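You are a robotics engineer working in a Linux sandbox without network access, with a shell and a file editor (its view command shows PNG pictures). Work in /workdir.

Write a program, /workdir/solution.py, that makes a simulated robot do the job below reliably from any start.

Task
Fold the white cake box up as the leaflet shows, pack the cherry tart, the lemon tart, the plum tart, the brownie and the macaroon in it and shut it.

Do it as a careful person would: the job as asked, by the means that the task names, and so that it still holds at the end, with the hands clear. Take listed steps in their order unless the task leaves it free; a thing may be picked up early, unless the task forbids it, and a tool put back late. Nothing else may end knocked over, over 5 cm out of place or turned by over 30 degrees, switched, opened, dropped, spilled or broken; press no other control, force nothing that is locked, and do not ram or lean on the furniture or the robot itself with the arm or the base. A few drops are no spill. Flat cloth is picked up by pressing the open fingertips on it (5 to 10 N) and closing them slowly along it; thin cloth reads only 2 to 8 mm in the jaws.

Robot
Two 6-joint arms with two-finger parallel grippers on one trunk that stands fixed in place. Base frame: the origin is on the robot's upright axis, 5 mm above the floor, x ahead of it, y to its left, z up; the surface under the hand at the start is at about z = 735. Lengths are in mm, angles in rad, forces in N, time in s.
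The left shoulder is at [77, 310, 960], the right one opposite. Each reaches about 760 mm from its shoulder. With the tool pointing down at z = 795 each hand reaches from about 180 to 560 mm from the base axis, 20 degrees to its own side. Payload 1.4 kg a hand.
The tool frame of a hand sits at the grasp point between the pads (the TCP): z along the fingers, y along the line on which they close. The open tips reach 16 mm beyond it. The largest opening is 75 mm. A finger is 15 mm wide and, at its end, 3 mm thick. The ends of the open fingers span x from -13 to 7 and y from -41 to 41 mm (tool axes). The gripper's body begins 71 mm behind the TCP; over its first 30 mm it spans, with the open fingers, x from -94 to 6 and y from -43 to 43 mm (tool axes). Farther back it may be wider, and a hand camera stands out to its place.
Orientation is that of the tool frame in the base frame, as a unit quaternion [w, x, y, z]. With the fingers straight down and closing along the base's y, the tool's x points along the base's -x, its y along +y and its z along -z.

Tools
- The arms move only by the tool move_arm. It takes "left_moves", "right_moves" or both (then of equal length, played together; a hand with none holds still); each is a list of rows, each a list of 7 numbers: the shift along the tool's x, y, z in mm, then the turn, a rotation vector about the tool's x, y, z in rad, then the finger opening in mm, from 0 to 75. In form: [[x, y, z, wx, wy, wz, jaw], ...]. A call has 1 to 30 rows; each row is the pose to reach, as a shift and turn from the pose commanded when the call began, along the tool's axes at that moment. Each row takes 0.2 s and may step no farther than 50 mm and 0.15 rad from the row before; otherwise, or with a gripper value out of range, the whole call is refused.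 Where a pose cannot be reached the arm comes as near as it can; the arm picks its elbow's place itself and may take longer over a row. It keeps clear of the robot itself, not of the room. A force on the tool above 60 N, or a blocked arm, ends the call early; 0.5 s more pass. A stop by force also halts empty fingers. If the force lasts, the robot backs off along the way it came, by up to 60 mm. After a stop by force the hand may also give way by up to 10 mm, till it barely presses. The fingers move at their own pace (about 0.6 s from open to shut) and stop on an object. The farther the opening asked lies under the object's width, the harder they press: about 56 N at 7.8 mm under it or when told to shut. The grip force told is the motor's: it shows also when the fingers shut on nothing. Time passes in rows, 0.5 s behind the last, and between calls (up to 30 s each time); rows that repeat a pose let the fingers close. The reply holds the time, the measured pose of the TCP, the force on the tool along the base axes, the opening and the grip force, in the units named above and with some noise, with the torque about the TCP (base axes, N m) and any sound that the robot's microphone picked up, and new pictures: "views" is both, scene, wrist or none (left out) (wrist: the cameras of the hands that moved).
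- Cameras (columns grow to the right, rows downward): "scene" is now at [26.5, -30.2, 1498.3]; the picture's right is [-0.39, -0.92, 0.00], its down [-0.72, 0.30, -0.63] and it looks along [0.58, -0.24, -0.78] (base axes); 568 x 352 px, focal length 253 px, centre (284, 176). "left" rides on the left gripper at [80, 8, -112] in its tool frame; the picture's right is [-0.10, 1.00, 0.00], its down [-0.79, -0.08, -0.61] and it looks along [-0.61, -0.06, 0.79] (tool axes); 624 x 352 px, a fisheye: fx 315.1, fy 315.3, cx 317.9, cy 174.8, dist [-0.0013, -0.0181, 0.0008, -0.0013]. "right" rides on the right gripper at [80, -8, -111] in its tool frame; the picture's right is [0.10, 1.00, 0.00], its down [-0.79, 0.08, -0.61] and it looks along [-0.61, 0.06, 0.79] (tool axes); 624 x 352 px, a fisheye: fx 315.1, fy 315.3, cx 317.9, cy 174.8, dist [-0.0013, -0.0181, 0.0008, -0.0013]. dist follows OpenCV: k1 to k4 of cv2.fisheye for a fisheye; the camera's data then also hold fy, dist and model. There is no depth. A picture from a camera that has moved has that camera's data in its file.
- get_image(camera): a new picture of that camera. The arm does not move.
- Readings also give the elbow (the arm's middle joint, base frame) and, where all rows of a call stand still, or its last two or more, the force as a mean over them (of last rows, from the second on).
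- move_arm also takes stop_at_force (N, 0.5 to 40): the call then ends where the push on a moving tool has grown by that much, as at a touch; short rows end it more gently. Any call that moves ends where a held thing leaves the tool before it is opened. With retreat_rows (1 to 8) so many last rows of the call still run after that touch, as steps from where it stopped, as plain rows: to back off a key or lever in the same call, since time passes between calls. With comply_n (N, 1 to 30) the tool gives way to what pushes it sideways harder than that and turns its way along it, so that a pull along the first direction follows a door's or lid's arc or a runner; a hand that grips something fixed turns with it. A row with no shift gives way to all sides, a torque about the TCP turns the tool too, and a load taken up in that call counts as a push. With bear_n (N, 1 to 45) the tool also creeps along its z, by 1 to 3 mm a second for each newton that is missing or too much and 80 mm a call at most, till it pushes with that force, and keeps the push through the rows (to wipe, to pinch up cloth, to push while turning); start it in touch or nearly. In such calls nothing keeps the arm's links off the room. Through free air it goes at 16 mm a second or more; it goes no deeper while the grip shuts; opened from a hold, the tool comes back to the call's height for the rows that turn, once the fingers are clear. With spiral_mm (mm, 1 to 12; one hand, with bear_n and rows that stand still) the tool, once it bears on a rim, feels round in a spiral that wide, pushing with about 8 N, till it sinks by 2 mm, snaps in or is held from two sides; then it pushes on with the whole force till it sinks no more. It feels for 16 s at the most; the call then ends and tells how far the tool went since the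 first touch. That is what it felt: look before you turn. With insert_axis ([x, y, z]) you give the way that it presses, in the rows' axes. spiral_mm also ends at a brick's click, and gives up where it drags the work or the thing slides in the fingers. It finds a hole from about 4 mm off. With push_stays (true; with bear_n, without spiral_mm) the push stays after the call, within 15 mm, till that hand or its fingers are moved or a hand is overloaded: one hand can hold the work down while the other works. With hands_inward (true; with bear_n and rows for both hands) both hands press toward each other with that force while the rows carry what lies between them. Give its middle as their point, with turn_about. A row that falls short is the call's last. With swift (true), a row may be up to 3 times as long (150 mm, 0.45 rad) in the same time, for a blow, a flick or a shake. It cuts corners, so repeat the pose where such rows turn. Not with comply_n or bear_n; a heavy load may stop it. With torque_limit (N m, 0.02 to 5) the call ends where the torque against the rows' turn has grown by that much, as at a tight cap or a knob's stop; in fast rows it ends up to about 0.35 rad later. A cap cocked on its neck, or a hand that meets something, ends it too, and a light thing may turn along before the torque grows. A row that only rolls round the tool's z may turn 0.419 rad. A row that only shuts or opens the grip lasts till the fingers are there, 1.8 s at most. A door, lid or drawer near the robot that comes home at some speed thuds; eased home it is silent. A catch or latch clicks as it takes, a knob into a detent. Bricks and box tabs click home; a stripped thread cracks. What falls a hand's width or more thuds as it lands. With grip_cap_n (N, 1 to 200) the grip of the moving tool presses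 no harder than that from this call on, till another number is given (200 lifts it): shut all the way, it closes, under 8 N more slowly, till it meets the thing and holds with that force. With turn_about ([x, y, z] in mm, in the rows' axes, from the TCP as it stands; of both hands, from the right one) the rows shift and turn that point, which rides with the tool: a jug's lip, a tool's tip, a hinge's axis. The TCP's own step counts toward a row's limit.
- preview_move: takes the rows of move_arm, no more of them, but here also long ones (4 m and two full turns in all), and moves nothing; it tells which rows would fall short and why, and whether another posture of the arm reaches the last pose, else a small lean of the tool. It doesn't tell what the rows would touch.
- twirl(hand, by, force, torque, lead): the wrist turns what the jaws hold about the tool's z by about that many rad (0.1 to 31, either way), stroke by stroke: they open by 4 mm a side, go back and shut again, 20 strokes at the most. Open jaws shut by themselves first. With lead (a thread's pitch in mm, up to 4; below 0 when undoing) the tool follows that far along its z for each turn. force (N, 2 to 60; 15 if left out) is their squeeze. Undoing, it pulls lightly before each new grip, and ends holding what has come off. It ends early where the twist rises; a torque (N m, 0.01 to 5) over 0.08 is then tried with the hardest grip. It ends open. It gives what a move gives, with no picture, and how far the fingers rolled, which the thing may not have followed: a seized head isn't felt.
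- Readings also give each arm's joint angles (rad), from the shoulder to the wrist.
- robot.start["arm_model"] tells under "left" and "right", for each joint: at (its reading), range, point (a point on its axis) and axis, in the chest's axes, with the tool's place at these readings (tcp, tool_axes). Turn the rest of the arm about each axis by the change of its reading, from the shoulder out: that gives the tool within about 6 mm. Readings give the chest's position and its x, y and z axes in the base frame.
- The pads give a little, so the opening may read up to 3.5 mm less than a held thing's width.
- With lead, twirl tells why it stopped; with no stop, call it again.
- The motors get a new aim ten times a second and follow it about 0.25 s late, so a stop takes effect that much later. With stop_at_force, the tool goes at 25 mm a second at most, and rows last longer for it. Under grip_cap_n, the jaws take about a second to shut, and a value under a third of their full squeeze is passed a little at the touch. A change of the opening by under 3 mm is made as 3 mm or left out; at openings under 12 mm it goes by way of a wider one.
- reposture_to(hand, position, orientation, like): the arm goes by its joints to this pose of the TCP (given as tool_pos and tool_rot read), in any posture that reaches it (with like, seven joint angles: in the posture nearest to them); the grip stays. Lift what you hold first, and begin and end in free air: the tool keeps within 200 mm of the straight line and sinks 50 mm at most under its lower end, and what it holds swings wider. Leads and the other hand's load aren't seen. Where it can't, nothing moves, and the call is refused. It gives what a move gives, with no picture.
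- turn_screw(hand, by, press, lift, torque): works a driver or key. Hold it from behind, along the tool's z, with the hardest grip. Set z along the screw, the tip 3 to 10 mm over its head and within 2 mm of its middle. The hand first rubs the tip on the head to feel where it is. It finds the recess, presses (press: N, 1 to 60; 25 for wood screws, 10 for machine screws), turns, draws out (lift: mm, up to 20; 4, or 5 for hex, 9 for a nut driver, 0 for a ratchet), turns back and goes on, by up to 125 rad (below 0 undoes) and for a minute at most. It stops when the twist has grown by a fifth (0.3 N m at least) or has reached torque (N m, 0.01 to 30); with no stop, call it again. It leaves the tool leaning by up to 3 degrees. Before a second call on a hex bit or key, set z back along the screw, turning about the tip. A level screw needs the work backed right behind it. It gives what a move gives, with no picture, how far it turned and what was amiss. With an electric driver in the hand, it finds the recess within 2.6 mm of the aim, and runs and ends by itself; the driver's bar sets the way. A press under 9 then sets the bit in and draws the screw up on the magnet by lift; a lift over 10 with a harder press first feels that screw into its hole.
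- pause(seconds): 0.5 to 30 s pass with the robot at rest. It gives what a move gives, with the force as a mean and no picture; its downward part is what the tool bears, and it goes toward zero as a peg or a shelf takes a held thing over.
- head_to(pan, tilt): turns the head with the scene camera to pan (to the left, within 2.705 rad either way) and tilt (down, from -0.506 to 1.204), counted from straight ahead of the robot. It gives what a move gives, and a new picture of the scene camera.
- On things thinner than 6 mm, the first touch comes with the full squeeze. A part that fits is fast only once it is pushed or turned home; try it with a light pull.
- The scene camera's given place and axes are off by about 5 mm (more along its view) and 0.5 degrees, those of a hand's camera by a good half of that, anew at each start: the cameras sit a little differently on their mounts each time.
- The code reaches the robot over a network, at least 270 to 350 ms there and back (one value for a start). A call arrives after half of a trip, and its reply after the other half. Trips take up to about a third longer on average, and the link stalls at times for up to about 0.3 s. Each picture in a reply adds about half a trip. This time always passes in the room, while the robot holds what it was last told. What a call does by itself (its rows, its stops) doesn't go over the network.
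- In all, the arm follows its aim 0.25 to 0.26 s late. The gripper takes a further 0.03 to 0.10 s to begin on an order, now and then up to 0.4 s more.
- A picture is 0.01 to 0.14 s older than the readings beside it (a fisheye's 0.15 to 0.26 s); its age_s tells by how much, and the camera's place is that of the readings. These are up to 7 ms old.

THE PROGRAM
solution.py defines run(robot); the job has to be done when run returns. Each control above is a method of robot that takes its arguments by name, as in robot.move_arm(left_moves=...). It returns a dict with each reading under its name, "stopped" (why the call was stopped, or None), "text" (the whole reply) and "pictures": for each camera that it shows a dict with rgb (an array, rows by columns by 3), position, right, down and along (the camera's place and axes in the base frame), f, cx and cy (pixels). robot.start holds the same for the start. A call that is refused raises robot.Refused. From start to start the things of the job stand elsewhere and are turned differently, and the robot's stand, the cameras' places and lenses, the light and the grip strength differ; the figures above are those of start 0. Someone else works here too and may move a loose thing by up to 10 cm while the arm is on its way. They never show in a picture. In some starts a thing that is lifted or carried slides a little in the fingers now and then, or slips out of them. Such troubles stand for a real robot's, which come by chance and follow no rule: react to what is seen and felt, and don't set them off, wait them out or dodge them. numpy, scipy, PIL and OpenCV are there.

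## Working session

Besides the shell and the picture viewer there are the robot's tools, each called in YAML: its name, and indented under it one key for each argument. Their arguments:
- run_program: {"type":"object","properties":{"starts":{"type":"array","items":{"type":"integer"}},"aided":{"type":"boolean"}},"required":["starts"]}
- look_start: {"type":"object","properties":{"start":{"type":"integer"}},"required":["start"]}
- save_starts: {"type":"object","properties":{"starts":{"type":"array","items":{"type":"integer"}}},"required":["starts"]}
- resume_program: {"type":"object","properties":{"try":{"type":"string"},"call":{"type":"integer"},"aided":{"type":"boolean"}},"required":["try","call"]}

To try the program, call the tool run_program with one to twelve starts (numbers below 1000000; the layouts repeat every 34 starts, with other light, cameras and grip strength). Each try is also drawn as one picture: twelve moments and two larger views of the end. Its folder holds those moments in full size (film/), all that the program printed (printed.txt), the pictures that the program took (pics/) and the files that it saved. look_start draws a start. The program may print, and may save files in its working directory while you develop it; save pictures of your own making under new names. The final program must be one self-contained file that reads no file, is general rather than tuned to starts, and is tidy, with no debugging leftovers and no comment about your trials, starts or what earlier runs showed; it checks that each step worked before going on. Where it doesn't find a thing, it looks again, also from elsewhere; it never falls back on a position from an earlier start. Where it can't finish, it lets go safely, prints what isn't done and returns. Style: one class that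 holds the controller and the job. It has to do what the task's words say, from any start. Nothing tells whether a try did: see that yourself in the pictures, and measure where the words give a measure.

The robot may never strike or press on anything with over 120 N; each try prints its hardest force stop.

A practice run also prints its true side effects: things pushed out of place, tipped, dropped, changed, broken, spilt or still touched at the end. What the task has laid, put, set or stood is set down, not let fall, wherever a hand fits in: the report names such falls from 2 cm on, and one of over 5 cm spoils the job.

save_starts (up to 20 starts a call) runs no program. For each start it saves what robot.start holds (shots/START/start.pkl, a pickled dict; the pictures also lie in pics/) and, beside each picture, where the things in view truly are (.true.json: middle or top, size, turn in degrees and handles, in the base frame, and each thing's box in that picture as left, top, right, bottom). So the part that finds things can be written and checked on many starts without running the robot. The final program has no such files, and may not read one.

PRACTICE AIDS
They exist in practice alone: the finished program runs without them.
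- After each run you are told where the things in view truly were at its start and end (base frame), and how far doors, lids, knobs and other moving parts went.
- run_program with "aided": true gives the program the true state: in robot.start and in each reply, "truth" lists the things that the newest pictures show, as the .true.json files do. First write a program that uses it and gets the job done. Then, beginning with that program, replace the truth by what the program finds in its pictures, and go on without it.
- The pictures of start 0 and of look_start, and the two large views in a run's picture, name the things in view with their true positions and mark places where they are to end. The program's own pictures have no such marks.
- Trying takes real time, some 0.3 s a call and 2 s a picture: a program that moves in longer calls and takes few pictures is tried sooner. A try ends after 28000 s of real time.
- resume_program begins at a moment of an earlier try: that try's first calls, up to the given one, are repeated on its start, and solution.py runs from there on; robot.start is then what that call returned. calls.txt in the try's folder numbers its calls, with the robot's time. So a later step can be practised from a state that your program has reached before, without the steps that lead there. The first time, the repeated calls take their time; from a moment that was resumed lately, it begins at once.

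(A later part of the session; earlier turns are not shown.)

```bash
cd /workdir && cat dev/p4_fold.py
```

```text
    # ------------------------------------------------------------------ placing fingers at a crease

    def crease(self, name, along=0.):
        """A frame on the underside of a panel's crease: x along it, y away from the parent, z up from the parent."""
        parent, point, away, _ = PANELS[name]
        R = np.array([[away[1], -away[0], 0], [*away, 0], UP]).T
        return self.box() @ self.panel_poses()[parent] @ pose(R, [*point, 0]) @ pose(p=[along, 0, 0])

    @staticmethod
    def fingertip(frame, stance, point, tilt, jaw, force=(0, 0), offset=0.):
        """The end of the fingers at a point (out, up) from a crease, exerting a force (out, up) there.

        The jaws close across the crease, and the tilt raises the outer finger. The offset tells how far
        outward from the middle of the jaws the point lies.
        """
        R = about([1, 0, 0], tilt)
        point, force = np.array([stance.along, *point]), frame[:3, 1:3] @ force
        M = (frame @ pose(R @ about([0, 1, 0], -stance.flip * stance.pitch), point + .1 * abs(stance.pitch) * R[:, 2])
             @ pose(np.diag([-stance.flip, stance.flip, -1.]), [0, -offset, 0]) @ pose(p=-TIP))
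        return Way(M, float(np.clip(jaw, 0, 75)), np.r_[force, np.cross(apply(frame, point) - M[:3, 3], force)])

    def astride(self, frame, stance, inset, tilt, jaw, height=0., press=0., share=0.):
        """The inner fingertip on the card inside a crease, the outer one beyond it, where it bears a share of the press."""
        way = self.fingertip(frame, stance, (-inset - 2.5, CARD + height), tilt, jaw, (0, -press), -jaw / 2 - 2.5)
        return way._replace(push=way.push - np.r_[0, 0, 0, share * press * jaw * frame[:3, 0]])

    @staticmethod
    def stances(hands, alongs, pitches):
        """All stances of these kinds, those from early in each list first."""
        stances = [Stance(*kind) for kind in product(hands, (1, -1), alongs, pitches)]
        return sorted(stances, key=lambda s: 3 * hands.index(s.hand) + .7 * alongs.index(s.along) + 2 * pitches.index(s.pitch))

    def hover(self, hand, make):
        """Brings a hand to the waypoint that make() gives and looks, till the box is seen to have stayed."""
        for _ in range(4):
            way = make()
            self.see(self.travel(hand, way.pose, way.jaw, hold=2, views='both', grip=200))
            if np.linalg.norm(gap(way.pose, make().pose) * [1, 1, .3, 100, 100, 100]) < 15:
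                return
        raise Trouble('the box keeps moving')

    # ------------------------------------------------------------------ bending a flap against a braced finger

    def profile(self, name):
        """Length and angle of a flap out to the corner that a finger takes; how far out and up the flap reaches."""
        poses = self.panel_poses()
        to_crease = inverse(self.crease(name)) @ self.box()
        chain = {'top': ('top', 'inner'), 'front': ('front', 'top', 'inner')}.get(name, (name,))
        ends = [apply(to_crease @ poses[part], [*(np.add(PANELS[part][1], LENGTH[part] * np.array(PANELS[part][2]))), CARD / 2])
                for part in chain]
        y, z = ends[int(name == 'top' or name == 'front' and self.angle(name) < FLAT)][1:] - [0, CARD / 2]
        return np.hypot(y, z), np.degrees(np.arctan2(z, y)), max(0., *(end[1] for end in ends)), max(end[2] for end in ends)

    @staticmethod
    def stroke(length, inset, start, target):
        """Tilts, jaw openings and flap angles of a stroke.

        The hand first rolls the flap up without sliding on its edge; if the flap is then steep enough
        to slide, the jaws close on to the target.
        """
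        def edge(angle, tilt):
            """The opening at which the outer finger touches the flap, and how far up the finger its edge lies."""
            root = polar(CARD / 2, angle - 90 - tilt) + polar(inset + 2.5, -tilt) + polar(CARD / 2, -90 - tilt)
            end = root + polar(length, angle - tilt)
            at_tip = root[0] + (end[0] - root[0]) * np.clip(-root[1] / (end[1] - root[1] + 1e-9), 0, 1)
            return max(end[0], at_tip if angle > 90 else 0) - 2.5, end[1]

        first = -np.degrees(np.arctan2(CARD, length + inset + 6)) if start < FLAT else 0.
        path, angle, grip = [], start, edge(start, first)[1]
        for tilt in np.linspace(first, TILT, 9):
            while angle < min(target, 88 + tilt) and edge(angle + .5, tilt)[1] <= grip:
                angle += .5
            path.append((tilt, edge(angle, tilt)[0], angle))
        if angle > STEEP:
            path += [(TILT, edge(step, TILT)[0], step) for step in np.linspace(angle, target, int(abs(target - angle) / 9) + 2)[1:]]
        return path

    def flap_stance(self, name):
        frame, points = self.crease(name), self.obstacles(box=False)

        def room(stance):
            at = partial(self.astride, frame, stance, 36)
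            ways = [self.astride(frame, stance, 22, HEEL, 75, press=PRESS, share=.5), at(TILT, 18, press=PRESS),
                    at(TILT, 60, press=PRESS), at(0, 75, 90 if name == 'front' else 75)]
            least = self.room(stance.hand, ways, points)
            return least + 12 * (least > 8 and not stance.pitch)

        alongs = {'side': (0, -25, 25, -50, 50), 'wing': (0, -25, 25), 'flap': (0, -25, 25)}.get(name[:4], (0,))
        return self.roomiest(self.stances(('right', 'left'), alongs, (0, 12, 22)), room)

    def side_stance(self, pick):
        """Of the sides still to be folded, the one that pick (max or min) takes by its room."""
        names = sorted(('sideR', 'sideL'), key=self.angle)
        plans = {name: self.flap_stance(name) for name in names[:1 + int(self.angle(names[1]) < 74)]}
        name = pick(sorted(plans, reverse=True), key=lambda each: min(plans[each][0], AMPLE))
        return plans[name][0], (name, plans[name][1])

    def level_on(self, hand, at, axis):
        """Rolls a pressing hand from its outer fingertip towards the inner one. Returns the tilt at which both bear."""
        most = -np.inf
        for tilt in np.arange(HEEL, 1.5, .7):
            moment = axis @ self.move(**{hand: [at(tilt)]})[hand + '_moment']
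            most = max(most, moment)
            if moment < most - .6:
                return tilt - .35
        return HEEL + 1 if most < 0 else -2.

    def approach(self, name, stance, target):
        """Brings a hand over a flap. Returns the stroke to make and the maker of its waypoints."""
        def plan():
            length, start, extent, height = self.profile(name)
            inset = min(48. if name == 'front' else 36., 68 - extent)
            at = partial(self.astride, self.crease(name), stance, inset)
            return at(0, 75, max(height + 20, 58)), self.stroke(length, inset, max(0., start), target + start - self.angle(name)), at

        if np.linalg.norm(gap(self.goal[stance.hand].pose, plan()[0].pose) * [1, 1, .3, 100, 100, 100]) > 25:
            self.hover(stance.hand, lambda: plan()[0])
        return plan()

    def prise(self, name, stance, misses):
        """Lifts a flat flap by friction on its edge, with the outer fingertip starting on the table. Returns as bend does.

        The top of the front wall is pinched gently, or the crease next to it would bend in its stead.
        The table helps to take the pinch, unless it has proved slippery.
        """
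        above, ((_, width, start), *path), at = self.approach(name, stance, 90)
        hand, gentle, spare, relief = stance.hand, name == 'top', at.args[2] - 10, .4 * self.slippery
        firm = not gentle and self.off_trunk(hand, at(HEEL, 75, press=PRESS + 6, share=.5)) > 2
        pressing = partial(at, jaw=75, press=PRESS + 6 * firm, share=.5)
        self.move(**{hand: [above, at(HEEL, 75, 10), at(HEEL, 75, 2)._replace(speed=30), pressing(HEEL)]}, speed=100)
        first = self.level_on(hand, pressing, self.crease(name)[:3, 0])
        ways = [pressing(first + 6.5 * part, share=.5 - .2 * part - min(4 * part, relief))._replace(jaw=width - spare)
                for part in np.linspace(-.25, 1, 21).clip(0) ** 1.5]
        path = [point for point in path if first + 7 < point[0] and (gentle or point[0] < 17)]
        ways += [pressing(tilt, jaw=jaw, share=.35 * (1 - tilt / TILT) - relief)._replace(jaw=jaw - spare) for tilt, jaw, _ in path]
        self.move(**{hand: ways}, speed=20, grip=(9 if gentle else 22) * (1, 1.2, .85)[misses % 3])
        return path[-1][2] - start + self.angle(name), at

    def bend(self, name, stance, target):
        """One stroke on a flap that stands off the table; it stays held. Returns the angle planned and the maker of the waypoints."""
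        above, ((_, width, start), *path), at = self.approach(name, stance, target)
        _, last_jaw, last_angle = path[-1]
        reached, low = last_angle - start + self.angle(name), name not in ('front', 'top') and start < 20
        through, spare = reached > target - 3, 9 + 9 * low
        ways = [above._replace(speed=100), at(0, 75, 5)._replace(speed=100), at(0, 75, -1)._replace(speed=30), at(0, 75, press=PRESS),
                *[at(0, width, press=PRESS)._replace(jaw=width - spare)] * 5]
        for tilt, jaw, angle in path:
            pinch = jaw - spare * (angle < last_angle - 5 or not through)
            way = at(tilt, jaw, press=PRESS, share=-.25 * self.slippery)
            ways.append(way._replace(jaw=float(np.clip(pinch, last_jaw * through, 75))))
        self.move(**{stance.hand: ways}, speed=45 - 15 * low, hold=8 if through else 1, grip=8 if name == 'top' else 13 + 2 * low)
        return reached, at

    def unbend(self, hand, at, height):
        """Lets a bent flap go, rises and takes pictures."""
        self.slippery |= np.linalg.norm(gap(self.tool(hand), self.goal[hand].pose)[:2]) > 16
        jaw, tilt = self.reading[hand + '_gripper_width'], np.degrees(np.linalg.norm(gap(at(0, 75).pose, self.goal[hand].pose)[3:]))
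        ways = [at(tilt - 4, min(jaw + 15, 75), press=PRESS), at(tilt / 2, min(max(jaw + 15, 65), 75), press=PRESS / 2),
                at(0, 75, press=8), at(0, 75, 3), at(0, 75, height)]
        return self.move(**{hand: ways}, speed=90, hold=2, grip=200, views='both')

    def fold_flap(self, name, stance):
        """Strokes a flap till it is seen to rest steeply enough."""
        target, wanted, enough = FOLDS[name.rstrip('RL')]
        self.calibrate(stance.hand)
        self.park(OTHER[stance.hand])
        misses = 0
        for _ in range(14):
            before = self.angle(name)
            if before >= (enough if misses else wanted) or misses > 4:
                break
            if name != 'front' and before < FLAT + 9 * (misses > 0):
                reached, at = self.prise(name, stance, misses + self.failures)
            else:
                reached, at = self.bend(name, stance, target)
            reply = self.unbend(stance.hand, at, 90 if name == 'front' else 65)
            self.loosen(**{name: (max(before, SET * (min(reached, 150) - FLEX)), 8)})
            self.see(reply, name, highest=self.angle(name) + 16)
            misses = (misses + 1) * (self.angle(name) < before + 2)
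            if self.juts_out():
                break
        if self.angle(name) < enough:
            raise Trouble('a flap springs back too far')

    # ------------------------------------------------------------------ holding the card down

    def holding(self, hold, height=0., press=0.):
        """Both open fingertips on the card, or at a height above it."""
        frame = self.box() @ pose(about(UP, hold.heading), [hold.u, hold.v, CARD])
        return self.fingertip(frame, Stance(hold.hand, -1, 0, hold.pitch), (0, height), 0, 75, (0, -press))

    def hold_down(self, hold):
        at = partial(self.holding, hold)
        self.hover(hold.hand, lambda: at(65))
        self.move(**{hold.hand: [at(65), at(6), at(-1)._replace(speed=30), at(0, PRESS)]}, speed=100, hold=1)

    def lift_off(self, hand):
        """Stops pressing, opens the jaws if they grip, and parks the hand."""
        way, width = self.goal[hand], self.reading[hand + '_gripper_width']
        jaw = min(width + 18, 75.) if width > 3 else way.jaw
        if way.push.any() or jaw > way.jaw + 3:
            self.move(**{hand: [way._replace(jaw=jaw), way._replace(jaw=jaw, push=way.push / 6), Way(way.pose, jaw)]}, hold=1)
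        self.park(hand)

    # ------------------------------------------------------------------ the ears

    def ear_ways(self, name, stance):
        """The back of the inner finger hooks the ear round, the jaws pinch it to its side wall and let it go."""
        side = PANELS[name][0]
        frame, sense = self.crease(side), -np.prod(np.sign(PANELS[name][1]))
        flare = LENGTH[side] * np.cos(np.radians(np.clip(self.angle(side), 75, 90)))

        def at(inner, outer, beyond, height=12):
            return self.astride(frame, stance._replace(along=sense * (83.2 + beyond)), inner, 0, inner + outer, height)

        pinch = 6.5 if name.startswith('bear') else 22.5
        end = 36 + .6 * stance.pitch if stance.flip == sense else 52 - .3 * stance.pitch
        path = finer([(-17 - flare, 29 + flare, end), (2 - flare, 10 + flare, end), (16, 10 + flare, end - 6),
                      (28, 10 + flare, end - 21), (33, 9 + flare, 5), (28, 4, -18), (pinch, 1.5, -28)], 3)
        away = finer([path[-1], (30, 2, -24), (52, 2, -20)], 3)
        return (at(*path[0], 62), [at(*point) for point in path],
                [at(*point) for point in away] + [at(52, 16, -20), at(52, 16, -20, 62), at(37, 38, 5, 75)])

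    def ear_stances(self, name):
        """A stance at the ear for one hand, and a hold on the card for the other."""
        points, ways, holds = self.obstacles(box=False), {}, {}
        aside = -45 * np.sign(PANELS[name][1][0])
        places = {'left': (-60, -115) if name.startswith('bear') else (-162,),
                  'right': (190,) if name.startswith('bear') else (60, 115)}
        for hand, heading in zip(HANDS, (-90, 90)):
            options = [Hold(hand, u, v, heading + turn, pitch)
                       for pitch, u, v, turn in product((38, 25), (0, aside), places[hand], (0, -30, 30)) if v > -160 or not turn]
            holds[OTHER[hand]] = options
        alone, chosen = {}, {}

        def hold_room(stance, hold):
            held = self.holding(hold, 0, PRESS)
            if hold not in alone:
                alone[hold] = self.room(hold.hand, [held, self.holding(hold, 65)], points)
            return min(alone[hold], self.room(stance.hand, ways[stance], points, held) - 8) if alone[hold] > 0 else alone[hold]

        def room(stance):
            above, sweep, away = self.ear_ways(name, stance)
            ways[stance] = [away[-3], away[-1], *sweep[::6], above]
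            least = self.room(stance.hand, ways[stance], points)
            if least > 0:
                least, chosen[stance] = self.roomiest(holds[stance.hand], partial(hold_room, stance))
            return least

        least, stance = self.roomiest(self.stances(('right', 'left'), [0], (20, 30, 10)), room)
        return least, (chosen.get(stance), stance)

    def fold_ear(self, name, choice):
        hold, stance = choice
        hand, enough = stance.hand, 85 if name.startswith('bear') else 66
        for each in HANDS:
            self.calibrate(each)
        self.park(hand)
        self.hold_down(hold)
        for _ in range(3):
            if self.angle(name) < enough:
                self.hover(hand, lambda: self.ear_ways(name, stance)[0])
                above, sweep, away = self.ear_ways(name, stance)
                self.move(**{hand: [above] + sweep}, speed=60, hold=5, grip=10)
                reply = self.move(**{hand: away}, speed=80, hold=2, grip=200, views='both')
                self.loosen(**{name: (enough + 8, 8)})
                self.see(reply, PANELS[name][0], name)
        if self.angle(name) < enough:
            raise Trouble('an ear springs back too far')
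        self.park(hand)
        self.lift_off(hold.hand)

    # ------------------------------------------------------------------ the front wall

    def roll_ways(self, stance):
        """With the outer fingertip braced at the front wall's foot, the inner one levels the inner wall and rolls it over."""
        frame = self.crease('front')

        def at(lean, jaw, foot=(4, 0), force=(0, 0)):
            return self.fingertip(frame, stance, foot, -lean, jaw, force, jaw / 2 + 2.5)

        level = [at(62, 60, (32, 8)), at(62, 60, (8, 1)), at(62, 60, force=(-5, -8)),
                 *(at(*point, force=(-12, -12)) for point in finer([(62, 60), (51, 57), (42, 60)], 3)), at(42, 60, force=(-8, -20))]
        path = finer([(42, 60), (35, 54), (30, 47), (26, 39), (22, 31), (17, 23)], 3)
        return at(56, 60, (62, 40)), level, [at(*point, force=(-5, -30)) for point in path]

    def upright(self, stance):
        """The room and the stance for the same hand when it stands upright over the front wall."""
        return self.roomiest([stance._replace(pitch=stance.pitch + more) for more in (0, 8, 16, 24)], lambda option: min(
            self.ease(stance.hand, self.fingertip(self.crease('front'), option, (-4, z), 0, 40)) for z in (4, 70)))

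    def roll_stances(self):
        """Stances of the hand that holds the front wall up and of the one that rolls the inner wall over."""
        frame, points = self.crease('front'), self.obstacles(box=False)

        def room(pair):
            holder, roller = pair
            at = partial(self.astride, frame, holder, 34)
            held = at(TILT + 4, 52, press=PRESS)
            least = self.room(holder.hand, [held, at(0, 75, press=PRESS), at(0, 75, 90)], points)
            if least < 0:
                return least
            above, _, roll = self.roll_ways(roller)
            return min(least, self.room(roller.hand, [above, *roll[::5]], points, held), self.upright(roller)[0])

        return self.roomiest([(holder, roller) for roller in self.stances(['left'], (45, -45), (0, 12, 24))
                              for holder in self.stances(['right'], [-50 * np.sign(roller.along)], (12, 22))], room)

    def level_inner_wall(self, holder, roller):
        """Brings the rolling hand on to the wall that the other holds up. The box gives way a little, as both hands feel."""
        above = self.roll_ways(roller)[0]
        self.see(self.travel(roller.hand, above.pose, above.jaw, hold=2, views='both'), 'top')
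        above, level, _ = self.roll_ways(roller)
        pivot = apply(self.tool(holder.hand), TIP)
        self.move(**{roller.hand: [above] + level}, speed=60, hold=1)
        shift = apply(self.tool(holder.hand), TIP) - pivot
        tips = apply(self.tool(roller.hand), TIP + np.outer([-.5, .5], [0, level[-1].jaw, 0])) - shift
        turn = min(0., apply(inverse(self.crease('front')), tips)[:, 1].max()) / (roller.along - holder.along)
        self.x[PLACE] = *(pivot + shift + rotation(turn * UP) @ (self.x[:3] - pivot))[:2], self.x[5] + turn

    def roll_down(self, holder, roller):
        """One hand holds the front wall up while the other rolls the inner wall down over the ears, and stays there."""
        hand = roller.hand
        self.park(hand)
        _, held = self.bend('front', holder, FOLDS['front'][0])
        self.loosen(front=(81, 3), fearR=(93, 6), fearL=(93, 6))
        self.level_inner_wall(holder, roller); rep(self,'left','front',*WATCH)
        _, level, roll = self.roll_ways(roller)
        held = partial(self.astride, self.crease('front'), *held.args[1:])
        back = partial(self.astride, self.crease('front'), holder, 48, TILT)
        self.move(**{holder.hand: [held(TILT, 66, press=PRESS), held(TILT, 66, press=3), held(TILT, 70, 2), back(75, 2),
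                                   back(75, press=PRESS), back(60, press=PRESS)]}, speed=50, hold=2, grip=10); rep(self,'left','front',*WATCH)
        for _ in range(3):
            self.move(**{hand: roll}, speed=45, hold=3, grip=40); rep(self,'left','front',*WATCH)
            if self.reading[hand + '_gripper_width'] < roll[-1].jaw + 6:
                break
            undo = [way._replace(push=way.push / 5) for way in roll[-1:] * 3 + roll[::-2]]
            self.move(**{hand: undo + level[-2:]}, speed=45, hold=3); rep(self,'left','front',*WATCH)
        else:
            self.move(**{hand: level[::-1]}, speed=60)
            raise Trouble('the inner wall jams on the ears')
        self.hold_middle(holder, roller)

    def hold_middle(self, holder, roller):
        """The holding hand lets the front wall go and holds the floor down in its middle, out of the other hand's way."""
        back, middle = (partial(self.astride, self.crease('front'), holder, inset, TILT, 75) for inset in (48, 95))
        ways = [*[back(press=PRESS)] * 3, back(press=6), back(4), back(20), middle(20), middle(-1)._replace(speed=40), middle(press=14)]
        rolled = self.goal[roller.hand]
        self.move(**{roller.hand: [rolled._replace(push=rolled.push / 3)], holder.hand: ways}, speed=80); rep(self,'left','front',*WATCH)
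        self.loosen(**LOCKED)

    def squeeze_home(self, stance):
        """The jaws squeeze and rock the double wall till its tabs are over their slots, then ease off and let them sink in.

        The fingertips stay well above the floor, or the inner one would get caught in a slot.
        """
        def at(height, tilt, jaw, press=0., out=-3.4):
            return self.fingertip(frame, stance, (out, height), tilt, jaw, (0, -press))

        hand, frame = stance.hand, self.crease('front')
        for height in range(16, 46, 5):
            self.move(**{hand: [at(height, -2, 32, out=-12)]}, speed=70, hold=1); rep(self,'left','front',*WATCH)
            if apply(inverse(frame) @ self.tool(hand), TIP)[2] > 13:
                break
        for _ in range(4):
            self.move(**{hand: [at(15, -2, 0)]}, speed=70, hold=6, grip=200); rep(self,'left','front',*WATCH)
            for _ in range(3):
                if self.reading[hand + '_gripper_width'] > 9.5:
                    rocking = ((-7, 5), (-7, 5), (0, 15), (10, 20), (10, 20), (10, 20), (0, 5))
                    ways = [at(15, tilt, 0, press) for tilt, press in rocking]
                    self.move(**{hand: [way for way in ways if self.solve(hand, way.pose, leeway=.1) is not None]}, speed=45, hold=1); rep(self,'left','front',*WATCH)
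            for jaw, press in ((0, 3), (13, 0)):
                if self.clicks < 2:
                    self.move(**{hand: [at(14, 1, 0, press), at(14, 1, jaw, press)]}, hold=4, grip=1); rep(self,'left','front',*WATCH)
            if self.clicks > 1:
                break
        ways = [*[at(14, 0, 13)] * 2, *[at(14, 0, 75)] * 5, at(70, 0, 75)]
        self.see(self.move(**{hand: ways}, speed=80, hold=2, grip=9, views='both'), 'front', 'inner'); rep(self,'left','front',*WATCH)

    def press_home(self):
        """Both open fingertips press on the top of the double wall, over its tabs, if a hand has room for that."""
        def room(option):
            return self.room(option.hand, [self.holding(option, 42, 15), self.holding(option, 75)], points)

        points = self.obstacles(box=False)
        least, hold = self.roomiest([Hold(hand, 0, -80, heading, pitch)
                                     for pitch, hand, heading in product((0, 12, 24), HANDS, (90, -90))], room)
        if least > 0:
            self.park(OTHER[hold.hand])
            self.hover(hold.hand, lambda: self.holding(hold, 75))
            ways = [self.holding(hold, 75)]
            for v in (-79, -83, -75):
                at = partial(self.holding, hold._replace(v=v))
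                ways += [at(52), at(42)._replace(speed=30), *[at(42, 17)] * 4, at(42), at(55)]
            self.move(**{hold.hand: ways + ways[:1]}, speed=80); rep(self,hold.hand,'front',*WATCH)

    def double_wall(self, pair):
        """Rolls the inner wall down, if it is not, and locks its tabs in the floor."""
        def over(height):
            return self.fingertip(self.crease('front'), stance, (-12, height), 0, 50)

        holder, roller = pair
        stance = self.upright(roller)[1]
        if self.clicks < 2:
            if self.angle('front') + self.angle('top') + self.angle('inner') > 245:
                self.park(holder.hand)
                self.hover(roller.hand, lambda: over(70))
                self.move(**{roller.hand: [over(70), over(16)]}, speed=80)
            else:
                self.roll_down(holder, roller)
            self.squeeze_home(stance)
            self.park(roller.hand)
            self.lift_off(holder.hand)
        if self.clicks or self.angle('front') > 80:
            self.press_home()
        if self.clicks < 2:
            raise Trouble('the tabs did not click home')
        self.loosen(**LOCKED)
        self.rims = self.rim_points(locked=True)

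    # ------------------------------------------------------------------ the back wall

    def raise_ways(self, wing, stance):
        """A hand takes the lid by a wing, swings it up about the back crease, lets it back to where it rests and leaves."""
        hinge, frame = self.crease('back'), self.crease(wing)

        def at(angle, lift=0., jaw=0., height=11.):
            swung = hinge @ pose(about([1, 0, 0], max(0., angle - self.angle('back')))) @ inverse(hinge) @ frame
            return self.fingertip(swung, stance, (0, height), 0, jaw, (0, lift))

        swing = finer([(0, 0), (12, 7), (28, 7), (56, 4), (85, 4), (85, 4), (60, 2), (35, 0)], 3)
        return [at(0, 0, 40, 62), at(0, 0, 40), *[at(0)] * 8], [at(*point) for point in swing], [*[at(35, 0, 36)] * 4, at(35, 0, 36, 70)]

    def raise_stances(self):
        """A hold on the floor for the left hand, and a wing with a stance at it for the right one."""
        points, chosen = self.obstacles(box=False), {}

        def room(option):
            take, swing, leave = self.raise_ways(*option)
            least = self.room('right', [take[0], *swing[::6], leave[-1]], points)
            if least > 0:
                aside = -30 * np.sign(PANELS[option[0]][1][0])
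                holds = [Hold('left', aside, v, heading, pitch) for v in (40, 25) for pitch in (30, 38) for heading in (-90, -75, -60, -120)]
                own, chosen[option] = self.roomiest(holds, lambda hold: self.room(
                    'left', [self.holding(hold, 0, PRESS)], points, swing[12]) if self.ease('left', self.holding(hold, 65)) > 0 else -1)
                least = min(least, own)
            return least

        options = [(wing, Stance('right', -side, along * side, -backward))
                   for backward, along in product((33, 24), (9, 30)) for wing, side in (('wingR', 1), ('wingL', -1))]
        least, option = self.roomiest(options, room)
        return least, (chosen.get(option), option)

    def raise_back(self, choice):
        hold, option = choice
        self.park('right')
        self.hold_down(hold)
        self.hover('right', lambda: self.raise_ways(*option)[0][0])
        take, swing, leave = self.raise_ways(*option)
        self.move(right=take + swing, speed=60, grip=30)
        reply = self.move(right=leave, speed=80, hold=2, grip=200, views='both')
        self.loosen(back=(35, 8))
        self.see(reply, 'back')
        if self.angle('back') + self.angle('lid') < 27:
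            raise Trouble('the back wall did not come up')
        self.park('right')
        self.lift_off('left')
```

```bash
cd /workdir && python3 - <<'E'
import re
def sub(f,a,b):
    s=open(f).read(); assert s.count(a)==1,(f,a,s.count(a)); open(f,'w').write(s.replace(a,b))
sub('dev/p0_head.py','''# For each pastry its width, the height at which to grip it, the steps in which to shut the jaws on it, its body
# and the part of it that shows its own colour.
Pastry = namedtuple('Pastry', 'width waist step body face')
TART = Pastry(46, 10, .8, ''','''# For each pastry its width, the height at which to grip it, whether it is brittle, its body and the part of it
# that shows its own colour.
Pastry = namedtuple('Pastry', 'width waist brittle body face')
TART = Pastry(46, 10, False, ''')
sub('dev/p0_head.py',"Pastry(40, 11, .8,","Pastry(40, 11, False,")
sub('dev/p0_head.py',"Pastry(42, 6, .4,","Pastry(42, 6, True,")
sub('dev/p6_pack.py','''    def close_on(self, hand, kind, way):
        """Brings the open jaws exactly to a waypoint round a pastry, and shuts them step by step till they just hold it.

        The jaws make no small moves, so each step goes by way of a wider opening.
        """
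''','''    def set_jaws(self, hand, jaw, rows):
        """Moves the jaws with a light grip while the arm stands still."""
        self.goal[hand] = self.goal[hand]._replace(jaw=float(jaw))
        self.call('move_arm', grip_cap_n=2.5, **{hand + '_moves': [[0.] * 6 + [float(jaw)]] * rows})

    def holds(self, hand, force=.6):
        return self.reading[hand + '_gripper_width'] > 18 and self.reading[hand + '_grasp_force'] > force

    def close_on(self, hand, kind, way):
        """Brings the open jaws exactly to a waypoint round a pastry, and shuts them till they just hold it.

        Jaws that shut in one go overshoot, so they close on a brittle pastry step by step. As they make
        no small moves, each step goes by way of a wider opening.
        """
''')
sub('dev/p6_pack.py','''        for jaw in PASTRIES[kind].width - np.arange(-.5, 14, PASTRIES[kind].step):
            self.goal[hand] = self.goal[hand]._replace(jaw=jaw)
            rows = [[0.] * 6 + [float(jaw + wider)] for wider in (4.5, 4.5, 0, 0, 0, 0)]
            if self.call('move_arm', grip_cap_n=2.5, **{hand + '_moves': rows})[hand + '_grasp_force'] > 1.5:
                return
        raise Trouble(f'the jaws did not close on the {kind}')
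''','''        if PASTRIES[kind].brittle:
            for jaw in PASTRIES[kind].width - np.arange(-.5, 9, .4):
                self.set_jaws(hand, jaw + 4.5, 2)
                self.set_jaws(hand, jaw, 4)
                if self.holds(hand, 1.5):
                    break
        else:
            self.set_jaws(hand, 0, 9)
        if not self.holds(hand):
            raise Trouble(f'the jaws did not close on the {kind}')
''')
sub('dev/p6_pack.py','''hold=2, views='both', slips=0)
''','''hold=2, views='both')
            if not self.holds(hand):
                raise Trouble(f'the {kind} slipped out of the jaws')
''')
sub('dev/p5_plan.py','''        if shift is None:
            raise Trouble('there is no place at which the arms reach the box')
        reply = self.draw(lambda: apply(self.box(), [[0, 60, CARD]]), shift, self.obstacles())
        self.x[PLACE] += shift
        self.loosen(20, 8)
        self.see(reply)
''','''        if shift is not None:
            reply = self.draw(lambda: apply(self.box(), [[0, 60, CARD]]), shift, self.obstacles())
            self.x[PLACE] += shift
            self.loosen(20, 8)
            self.see(reply)
''')
sub('dev/p5_plan.py','where the step has room."""','where the step has room, if there is one."""')
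sub('dev/p4_fold.py','''        return self.roomiest([(holder, roller) for roller in self.stances(['left'], (45, -45), (0, 12, 24))
                              for holder in self.stances(['right'], [-50 * np.sign(roller.along)], (12, 22))], room)''','''        return self.roomiest([(Stance('right', flip, -along * np.sign(roller.along), pitch), roller)
                              for roller in self.stances(['left'], (45, -45), (0, 12, 24))
                              for (along, pitch), flip in product(((50, 12), (50, 22), (42, 3)), (1, -1))], room)''')
E
cat dev/fake.py dev/fk.sh; dev/nt.sh 134_18 60 140 | grep -v '^ *[0-9]* see\|bend\|level'
```

```text
"""kinematic stand-in for the robot, to catch slips in the code before a real try"""
import sys,pickle,copy; sys.path.insert(0,'/workdir'); sys.path.insert(0,'/workdir/dev')
import numpy as np, json, os
import solution as S
import glob
def scene_reply(n):
    f=f'/workdir/shots/{n%34}/parked.pkl'
    if not os.path.exists(f):
        for g in sorted(glob.glob('/workdir/runs/0[5-9]*/log.pkl')+glob.glob('/workdir/runs/[1-9]*/log.pkl')):
            if int(g.split('start')[1].split('/')[0])%34==n%34:
                r=[r for k,r,e in pickle.load(open(g,'rb')) if k=='head_to']
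                if r: pickle.dump(r[0],open(f,'wb')); break
    return pickle.load(open(f,'rb'))
class FDev(S.Dev):
    def calibrate(s,h): pass
class Fake:
    Dev=FDev
    def head_to(s,**k): return {**s.rep(),'pictures':scene_reply(s.n)['pictures']}
    get_image=head_to
    class Refused(Exception): pass
    fake=True
    def __init__(s,n):
        s.n=n; n%=34; s.cap={}
        s.start=pickle.load(open(f'/workdir/shots/{n}/start.pkl','rb'))
        s.start['truth']=[t for c in('scene','left','right') for t in json.load(open(f'/workdir/shots/{n}/pics/000_{c}.true.json'))['things']]
        s.r={k:v for k,v in s.start.items() if k!='pictures'}; s.k=S.CakeBoxPacker(s); s.T={h:s.k.forward(h,s.k.aim[h])[0] for h in S.HANDS}; s.a=dict(s.k.aim); s.r['t']=0.
        if hasattr(S,'STATE'):
            import base64,zlib; st=pickle.loads(zlib.decompress(base64.b64decode(S.STATE))); s.r=dict(st['reading'],text='',stopped=None); s.T={h:s.k.forward(h,st['aim'][h])[0] for h in S.HANDS}; s.a=dict(st['aim'])
    def rep(s): return {**s.r,'pictures':{}}
    def move_arm(s,views=None,**kw):
        for h in S.HANDS:
            rows=kw.get(h+'_moves')
            if not rows: continue
            s.cap[h]=kw.get('grip_cap_n',s.cap.get(h))
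            assert len(rows)<=30; prev=np.eye(4); n=len(rows)
            for r in rows:
                M=S.pose(S.rotation(r[3:6]),r[:3]); g=S.gap(prev,M); prev=M
                assert np.linalg.norm(g[:3])<=50 and np.linalg.norm(g[3:])<=.15,g
                assert 0<=r[6]<=75
                S.SPAN+=[[-.06],[.06]]; q=s.k.solve(h,s.T[h]@M); S.SPAN-=[[-.06],[.06]]
                assert q is not None; s.a[h]=np.clip(s.a[h],q-S.JOINT_LAG,q+S.JOINT_LAG)
            s.T[h]=s.T[h]@M; s.r[h+'_joint angles']=np.insert(s.a[h],2,0).tolist(); s.r[h+'_tool_pos']=s.k.forward(h,s.a[h])[0][:3,3].tolist(); s.r[h+'_gripper_width']=r[6]; s.r[h+'_grasp_force']=2*(r[6]<41)
        s.r['t']+=n*.2+.9
        return s.rep()
    def __getattr__(s,n): return lambda **k: s.rep()
if __name__=='__main__':
    os.chdir('/tmp')
    for a in sys.argv[1:]:
        f=Fake(int(a)); s=S.run(f); print('== start',a); print('\n'.join(l for l in s.lines if not any(w in l for w in os.environ.get('HIDE','  bend').split(','))))
#!/bin/bash
# compact fake runs, two at a time
cd /workdir; export OMP_NUM_THREADS=1 OPENBLAS_NUM_THREADS=1
printf '%s\n' "$@" | xargs -P2 -I{} sh -c 'python3 dev/fake.py {} > /tmp/fk_{}.txt 2>&1'
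for n in "$@"; do echo "== $n: $(grep -E 'SLIDE|BOARD|EXC|FAIL|END|Error|DRAG' /tmp/fk_$n.txt | sed 's/  */ /g' | tr '\n' ';' | cut -c1-${W:-420})"; done
 69 FOLD THE LEFT BACK EAR IN ((left 0 -60 -90 38) r-1/0/30) room 12 cpu 2
 79 FOLD THE RIGHT FRONT EAR IN ((right 0 115 90 38) l-1/0/20) room 35 cpu 0
 87 SLIDE [391.1 -221.6 177.4] -> [355. -125. 177.]
 87 grip (sideR r+1/0/0 0) 13 of 13
 91 FOLD THE LEFT FRONT EAR IN ((right 0 115 90 38) l+1/0/20) room 25 cpu 11
 99 CREASE THE TOP OF THE FRONT WALL r+1/0/0 room 21 cpu 0
121 FOLD THE FRONT WALL UP r+1/0/0 room 35 cpu 0
125 FAIL the arms do not reach ['make_room:2166', 'make_room:1671']
128 FAIL the arms do not reach ['make_room:2166', 'make_room:1671']
131 FAIL there is no place at which the arms reach the box ['make_room:2166', 'make_room:1666', 'drag:2170', 'drag:1623']
134 FAIL the arms do not reach ['make_room:2166', 'make_room:1671']
135 END t 694 cpu 241
```

```bash
cd /workdir && python3 - <<'E'
s=open('dev/fake.py').read()
s=s.replace("s.r[h+'_gripper_width']=r[6];","s.r[h+'_gripper_width']=max(r[6],40*(s.cap[h]==2.5));")
open('dev/fake.py','w').write(s)
E
cat dev/mk.sh; dev/mk.sh; grep -h 'ROLL THE' runs/1[0-3]*_start*/notes.txt | awk '{print $10,$11}' | sort | uniq -c | sort -rn; grep -H 'ROLL THE' runs/*_start18/notes.txt runs/*_start52/notes.txt
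cat > /tmp/t.py <<'E'
import sys; sys.path.insert(0,'/workdir/dev')
from ov import *
from functools import partial
s,r,e=at(load(runs('134_start18')[0]),125)
print(s.x[:6], s.roll_stances())
frame, points = s.crease('front'), s.obstacles(box=False)
for along in (50,-50,42,-42):
  for flip in (1,-1):
    for pitch in (0,3,12,22):
        h=S.Stance('right',flip,along,pitch); a=partial(s.astride,frame,h,34)
        ws=[a(S.TILT+4,52,press=S.PRESS),a(0,75,press=S.PRESS),a(0,75,90)]
        print(h,[round(s.ease('right',w)) for w in ws],[round(s.clearance('right',w,points,S.PARKED['left'])) for w in ws])
E
python3 /tmp/t.py
```

```text
#!/bin/bash
# mk.sh [expfile] [run folder, call number to resume after]
cd /workdir; cat dev/p[0-9]*_*.py dev/dbg.py > dev/lib.py; cat dev/lib.py ${1:-dev/exp.py} > solution.py
if [ -n "$2" ]; then python3 - "$2" "$3" >> solution.py <<'P'
import sys,pickle,base64,zlib
L=pickle.load(open(sys.argv[1]+'/log.pkl','rb')); e=[e for _,_,e in L if e and e['n']==int(sys.argv[2])+1][0]
print('STATE=%r'%base64.b64encode(zlib.compress(pickle.dumps(e['pre']))))
P
fi
python3 -c "import solution"
     28 TABS (r+1/50/12
     28 TABS (r+1/-50/12
      7 TABS (r+1/50/0
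      5 TABS (r+1/-50/22
[ 358.  -119.7  737.8    0.     0.     3.1] (np.float64(-0.0116652700683062), (Stance(hand='right', flip=1, along=np.int64(-42), pitch=3), Stance(hand='left', flip=1, along=45, pitch=0)))
Stance(hand='right', flip=1, along=50, pitch=0) [34, 47, 57] [20, 27, 47]
Stance(hand='right', flip=1, along=50, pitch=3) [36, 50, 68] [22, 28, 60]
Stance(hand='right', flip=1, along=50, pitch=12) [41, 50, 68] [44, 44, 60]
Stance(hand='right', flip=1, along=50, pitch=22) [28, 50, 68] [13, 47, 60]
Stance(hand='right', flip=-1, along=50, pitch=0) [-1000, -1000, -1000] [-1000, -1000, -1000]
Stance(hand='right', flip=-1, along=50, pitch=3) [-1000, -1000, -1000] [-1000, -1000, -1000]
Stance(hand='right', flip=-1, along=50, pitch=12) [-1000, -1000, -1000] [-1000, -1000, -1000]
Stance(hand='right', flip=-1, along=50, pitch=22) [-1000, -1000, -1000] [-1000, -1000, -1000]
Stance(hand='right', flip=1, along=-50, pitch=0) [35, 47, 68] [4, 39, 42]
Stance(hand='right', flip=1, along=-50, pitch=3) [37, 50, 68] [-7, 28, 36]
Stance(hand='right', flip=1, along=-50, pitch=12) [38, 54, 68] [-42, -3, 20]
Stance(hand='right', flip=1, along=-50, pitch=22) [24, 53, 68] [-77, -34, 6]
Stance(hand='right', flip=-1, along=-50, pitch=0) [-1000, -1000, -1000] [-1000, 2, 38]
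Stance(hand='right', flip=-1, along=-50, pitch=3) [-1000, -1000, -1000] [-1000, -1000, -1000]
Stance(hand='right', flip=-1, along=-50, pitch=12) [-1000, -1000, -1000] [-1000, -1000, -1000]
Stance(hand='right', flip=-1, along=-50, pitch=22) [-1000, -1000, -1000] [-1000, -1000, -1000]
Stance(hand='right', flip=1, along=42, pitch=0) [34, 47, 66] [25, 32, 60]
Stance(hand='right', flip=1, along=42, pitch=3) [36, 50, 68] [27, 29, 60]
Stance(hand='right', flip=1, along=42, pitch=12) [41, 50, 68] [44, 45, 60]
Stance(hand='right', flip=1, along=42, pitch=22) [28, 51, 68] [6, 46, 60]
Stance(hand='right', flip=-1, along=42, pitch=0) [-1000, -1000, -1000] [-1000, -1000, -1000]
Stance(hand='right', flip=-1, along=42, pitch=3) [-1000, -1000, -1000] [-1000, -1000, -1000]
Stance(hand='right', flip=-1, along=42, pitch=12) [-1000, -1000, -1000] [-1000, -1000, -1000]
Stance(hand='right', flip=-1, along=42, pitch=22) [-1000, -1000, -1000] [-1000, -1000, -1000]
Stance(hand='right', flip=1, along=-42, pitch=0) [35, 47, 68] [12, 46, 50]
Stance(hand='right', flip=1, along=-42, pitch=3) [37, 50, 68] [0, 36, 44]
Stance(hand='right', flip=1, along=-42, pitch=12) [39, 53, 68] [-34, 5, 28]
Stance(hand='right', flip=1, along=-42, pitch=22) [24, 53, 68] [-70, -27, 14]
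Stance(hand='right', flip=-1, along=-42, pitch=0) [-1000, -1000, -1000] [-1000, 9, 46]
Stance(hand='right', flip=-1, along=-42, pitch=3) [-1000, -1000, -1000] [-1000, -1000, -1000]
Stance(hand='right', flip=-1, along=-42, pitch=12) [-1000, -1000, -1000] [-1000, -1000, -1000]
Stance(hand='right', flip=-1, along=-42, pitch=22) [-1000, -1000, -1000] [-1000, -1000, -1000]grep: runs/*_start52/notes.txt: No such file or directory
```

```bash
cd /workdir && rm -f /tmp/*.png; cat dev/map.py | head -30; python3 dev/map.py 134_18:125; ls runs/134_start18/film | tail -3
cat > /tmp/t.py <<'E'
import sys; sys.path.insert(0,'/workdir/dev')
from ov import *
from functools import partial
s,r,e=at(load(runs('134_start18')[0]),125)
frame, points = s.crease('front'), s.obstacles(box=False)
for ha,hp in ((50,12),(-50,0),(-42,0),(-42,3),(-46,0),(-50,-6)):
  h=S.Stance('right',1,ha,hp); a=partial(s.astride,frame,h,34); held=a(S.TILT+4,52,press=S.PRESS)
  for flip in (1,-1):
    for pitch in (0,12,24):
        ro=S.Stance('left',flip,-45*np.sign(ha),pitch); above,_,roll=s.roll_ways(ro); ws=[above,*roll[::5]]
        print(ha,hp,ro[1:],[round(s.ease('left',w)) for w in ws],[round(s.clearance('left',w,points,held)) for w in ws],round(s.upright(ro)[0]))
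E
python3 /tmp/t.py
```

```text
"""map.py RUN:call ...: free/table map with the box"""
import sys; sys.path.insert(0,'/workdir/dev')
from ov import *
import cv2
ims=[]
for a in sys.argv[1:]:
    run,n=a.split(':'); L=load(runs(run.replace('_','_start'))[0]); s,r,e=at(L,int(n))
    im=np.zeros(s.free.shape+(3,),np.uint8); im[s.table>0]=(60,90,60); im[s.free<=0]=(60,60,200); im[s.board]=(40,120,200)
    im=cv2.resize(im,None,fx=2,fy=2,interpolation=0)
    for p in S.cells(s.box_points()): cv2.circle(im,tuple((p*2).astype(int).tolist()),1,(255,255,255),-1)
    for k,v in s.scenery.items():
        for p in S.cells(v): cv2.circle(im,tuple((p*2).astype(int).tolist()),1,(255,255,0),-1)
    for h in S.HANDS: cv2.circle(im,tuple((S.cells(S.SHOULDER[h])*2).astype(int).tolist()),5,(0,255,255),-1)
    im=np.ascontiguousarray(im[::-1,::-1]); cv2.putText(im,a,(5,20),0,.6,(0,255,255)); ims.append(im)
cv2.imwrite('/tmp/a.png',np.hstack(ims))
09_585s.png
10_627s.png
11_694s.png
50 12 (1, np.int64(-45), 0) [68, 31, 39, 44, 47] [24, -6, -3, -10, -16] 68
50 12 (1, np.int64(-45), 12) [68, 30, 39, 46, 47] [26, -42, -35, -31, -25] 68
50 12 (1, np.int64(-45), 24) [68, 10, 21, 29, 38] [1, -65, -73, -71, -66] 68
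50 12 (-1, np.int64(-45), 0) [-1000, -1000, -1000, -1000, -1000] [-1000, -1000, -1000, -1000, -1000] -1000
50 12 (-1, np.int64(-45), 12) [-1000, -1000, -1000, -1000, -1000] [-1000, -1000, -1000, -1000, -1000] -1000
50 12 (-1, np.int64(-45), 24) [-1000, -1000, -1000, -1000, -1000] [-1000, -1000, -1000, -1000, -1000] -1000
-50 0 (1, np.int64(45), 0) [68, 30, 39, 43, 43] [10, -2, 0, -5, -6] 45
-50 0 (1, np.int64(45), 12) [68, 34, 43, 43, 43] [13, -6, -5, -5, -11] 65
-50 0 (1, np.int64(45), 24) [68, 13, 22, 29, 36] [19, -9, -7, -6, -12] 68
-50 0 (-1, np.int64(45), 0) [-1000, -1000, -1000, -1000, -1000] [-1000, -1000, -1000, -1000, -1000] -1000
-50 0 (-1, np.int64(45), 12) [-1000, -1000, -1000, -1000, -1000] [-1000, -1000, -1000, -1000, -1000] -1000
-50 0 (-1, np.int64(45), 24) [-1000, -1000, -1000, -1000, -1000] [-1000, -1000, -1000, -1000, -1000] -1000
-42 0 (1, np.int64(45), 0) [68, 30, 39, 43, 43] [10, -2, -1, -5, -10] 45
-42 0 (1, np.int64(45), 12) [68, 34, 43, 43, 43] [13, -9, -6, -5, -11] 65
-42 0 (1, np.int64(45), 24) [68, 13, 22, 29, 36] [19, -8, -10, -6, -12] 68
-42 0 (-1, np.int64(45), 0) [-1000, -1000, -1000, -1000, -1000] [-1000, -1000, -1000, -1000, -1000] -1000
-42 0 (-1, np.int64(45), 12) [-1000, -1000, -1000, -1000, -1000] [-1000, -1000, -1000, -1000, -1000] -1000
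-42 0 (-1, np.int64(45), 24) [-1000, -1000, -1000, -1000, -1000] [-1000, -1000, -1000, -1000, -1000] -1000
-42 3 (1, np.int64(45), 0) [68, 30, 39, 43, 43] [10, 2, 2, 0, -6] 45
-42 3 (1, np.int64(45), 12) [68, 34, 43, 43, 43] [13, -6, -4, -6, -13] 65
-42 3 (1, np.int64(45), 24) [68, 13, 22, 29, 36] [19, -8, -7, -4, -9] 68
-42 3 (-1, np.int64(45), 0) [-1000, -1000, -1000, -1000, -1000] [-1000, -1000, -1000, -1000, -1000] -1000
-42 3 (-1, np.int64(45), 12) [-1000, -1000, -1000, -1000, -1000] [-1000, -1000, -1000, -1000, -1000] -1000
-42 3 (-1, np.int64(45), 24) [-1000, -1000, -1000, -1000, -1000] [-1000, -1000, -1000, -1000, -1000] -1000
-46 0 (1, np.int64(45), 0) [68, 30, 39, 43, 43] [10, -2, 0, -5, -10] 45
-46 0 (1, np.int64(45), 12) [68, 34, 43, 43, 43] [13, -9, -6, -5, -11] 65
-46 0 (1, np.int64(45), 24) [68, 13, 22, 29, 36] [19, -8, -8, -6, -12] 68
-46 0 (-1, np.int64(45), 0) [-1000, -1000, -1000, -1000, -1000] [-1000, -1000, -1000, -1000, -1000] -1000
-46 0 (-1, np.int64(45), 12) [-1000, -1000, -1000, -1000, -1000] [-1000, -1000, -1000, -1000, -1000] -1000
-46 0 (-1, np.int64(45), 24) [-1000, -1000, -1000, -1000, -1000] [-1000, -1000, -1000, -1000, -1000] -1000
-50 -6 (1, np.int64(45), 0) [68, 30, 39, 43, 43] [10, -11, -9, -8, -13] 45
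-50 -6 (1, np.int64(45), 12) [68, 34, 43, 43, 43] [13, -10, -8, -9, -15] 65
-50 -6 (1, np.int64(45), 24) [68, 13, 22, 29, 36] [19, -9, -10, -10, -16] 68
-50 -6 (-1, np.int64(45), 0) [-1000, -1000, -1000, -1000, -1000] [-1000, -1000, -1000, -1000, -1000] -1000
-50 -6 (-1, np.int64(45), 12) [-1000, -1000, -1000, -1000, -1000] [-1000, -1000, -1000, -1000, -1000] -1000
-50 -6 (-1, np.int64(45), 24) [-1000, -1000, -1000, -1000, -1000] [-1000, -1000, -1000, -1000, -1000] -1000
```

View /tmp/a.png

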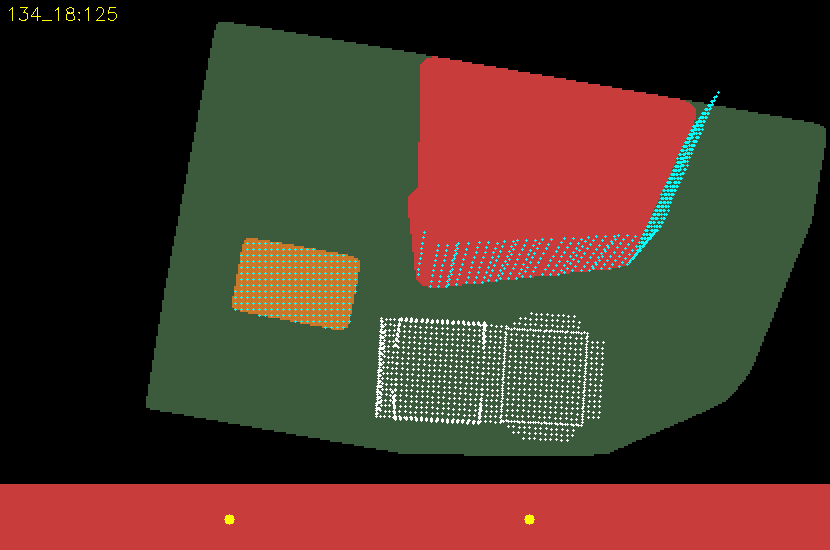

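View /workdir/runs/134_start18/film/11_694s.png

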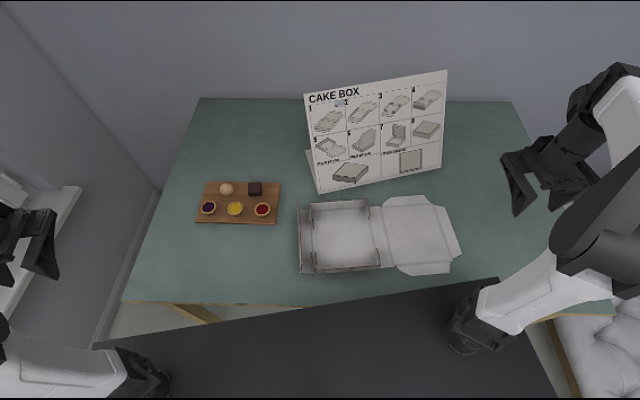

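```bash
cd /workdir && cat > /tmp/t.py <<'E'
import sys; sys.path.insert(0,'/workdir/dev')
from ov import *
from functools import partial
from itertools import product
s,r,e=at(load(runs('134_start18')[0]),125)
shifts = np.array(list(product(range(-120, 1, 15), range(-225, 126, 25), np.radians(range(-40, 41, 8)))))
places = S.WORKPLACE + shifts
free, floor, whole = s.footing(places)
ok=(free>12)&(floor>-30); print(ok.sum())
res=[]
points=s.obstacles(box=False)
for p,fr,fl in zip(places[ok],free[ok],floor[ok]):
    s.x[S.PLACE]=p; frame=s.crease('front')
    for ha,hp,ra in ((50,12,-45),(-50,12,45),(-50,6,45),(-42,3,45),(-42,10,45),(-36,12,52)):
        h=S.Stance('right',1,ha,hp); a=partial(s.astride,frame,h,34); held=a(S.TILT+4,52,press=S.PRESS)
        l=s.room('right',[held,a(0,75,press=S.PRESS),a(0,75,90)],points)
        if l<0: continue
        ro=S.Stance('left',1,ra,0); above,_,roll=s.roll_ways(ro)
        m=s.room('left',[above,*roll[::5]],points,held)
        res.append((round(min(l,m),1),round(l),round(m),ha,hp,(p*[1,1,57.3]).round().tolist(),round(fr),round(fl)))
for k in ((50,12),(-50,12),(-50,6),(-42,3),(-42,10),(-36,12)):
    for x in sorted([x for x in res if x[3:5]==k],reverse=True)[:4]: print(*x)
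E
time python3 /tmp/t.py
```

```text
388
-0.4 9 0 50 12 [385.0, -250.0, 169.0] 24 90
-1.0 28 -1 50 12 [355.0, -275.0, 169.0] 55 60
-1.3 17 -1 50 12 [400.0, -275.0, 185.0] 19 112
-2.4 9 -2 50 12 [385.0, -275.0, 169.0] 26 90
2.1 2 11 -50 12 [385.0, -200.0, 185.0] 25 93
0.0 0 3 -50 12 [400.0, -150.0, 177.0] 17 115
-1000.0 34 -1000 -50 12 [415.0, -300.0, 177.0] 13 130
-1000.0 20 -1000 -50 12 [400.0, -300.0, 177.0] 28 115
2.1 13 2 -50 6 [400.0, -100.0, 169.0] 18 101
2.0 27 2 -50 6 [385.0, -200.0, 185.0] 25 93
2.0 24 2 -50 6 [400.0, -150.0, 177.0] 17 115
2.0 24 2 -50 6 [385.0, -175.0, 185.0] 23 93
-0.0 36 0 -42 3 [400.0, -125.0, 177.0] 16 115
-0.0 35 0 -42 3 [400.0, -150.0, 177.0] 17 115
-0.0 35 0 -42 3 [385.0, -125.0, 185.0] 19 92
-0.0 35 0 -42 3 [385.0, -150.0, 185.0] 20 93
2.6 18 3 -42 10 [385.0, -200.0, 185.0] 25 93
2.6 16 3 -42 10 [400.0, -150.0, 177.0] 17 115
2.6 15 3 -42 10 [385.0, -175.0, 185.0] 23 93
2.6 13 3 -42 10 [400.0, -125.0, 177.0] 16 115
5.0 12 5 -36 12 [385.0, -175.0, 185.0] 23 93
5.0 11 5 -36 12 [400.0, -125.0, 177.0] 16 115
5.0 8 5 -36 12 [385.0, -150.0, 185.0] 20 93
5.0 6 5 -36 12 [385.0, -125.0, 185.0] 19 92
real	0m10.525s
user	0m10.428s
sys	0m0.089s
```

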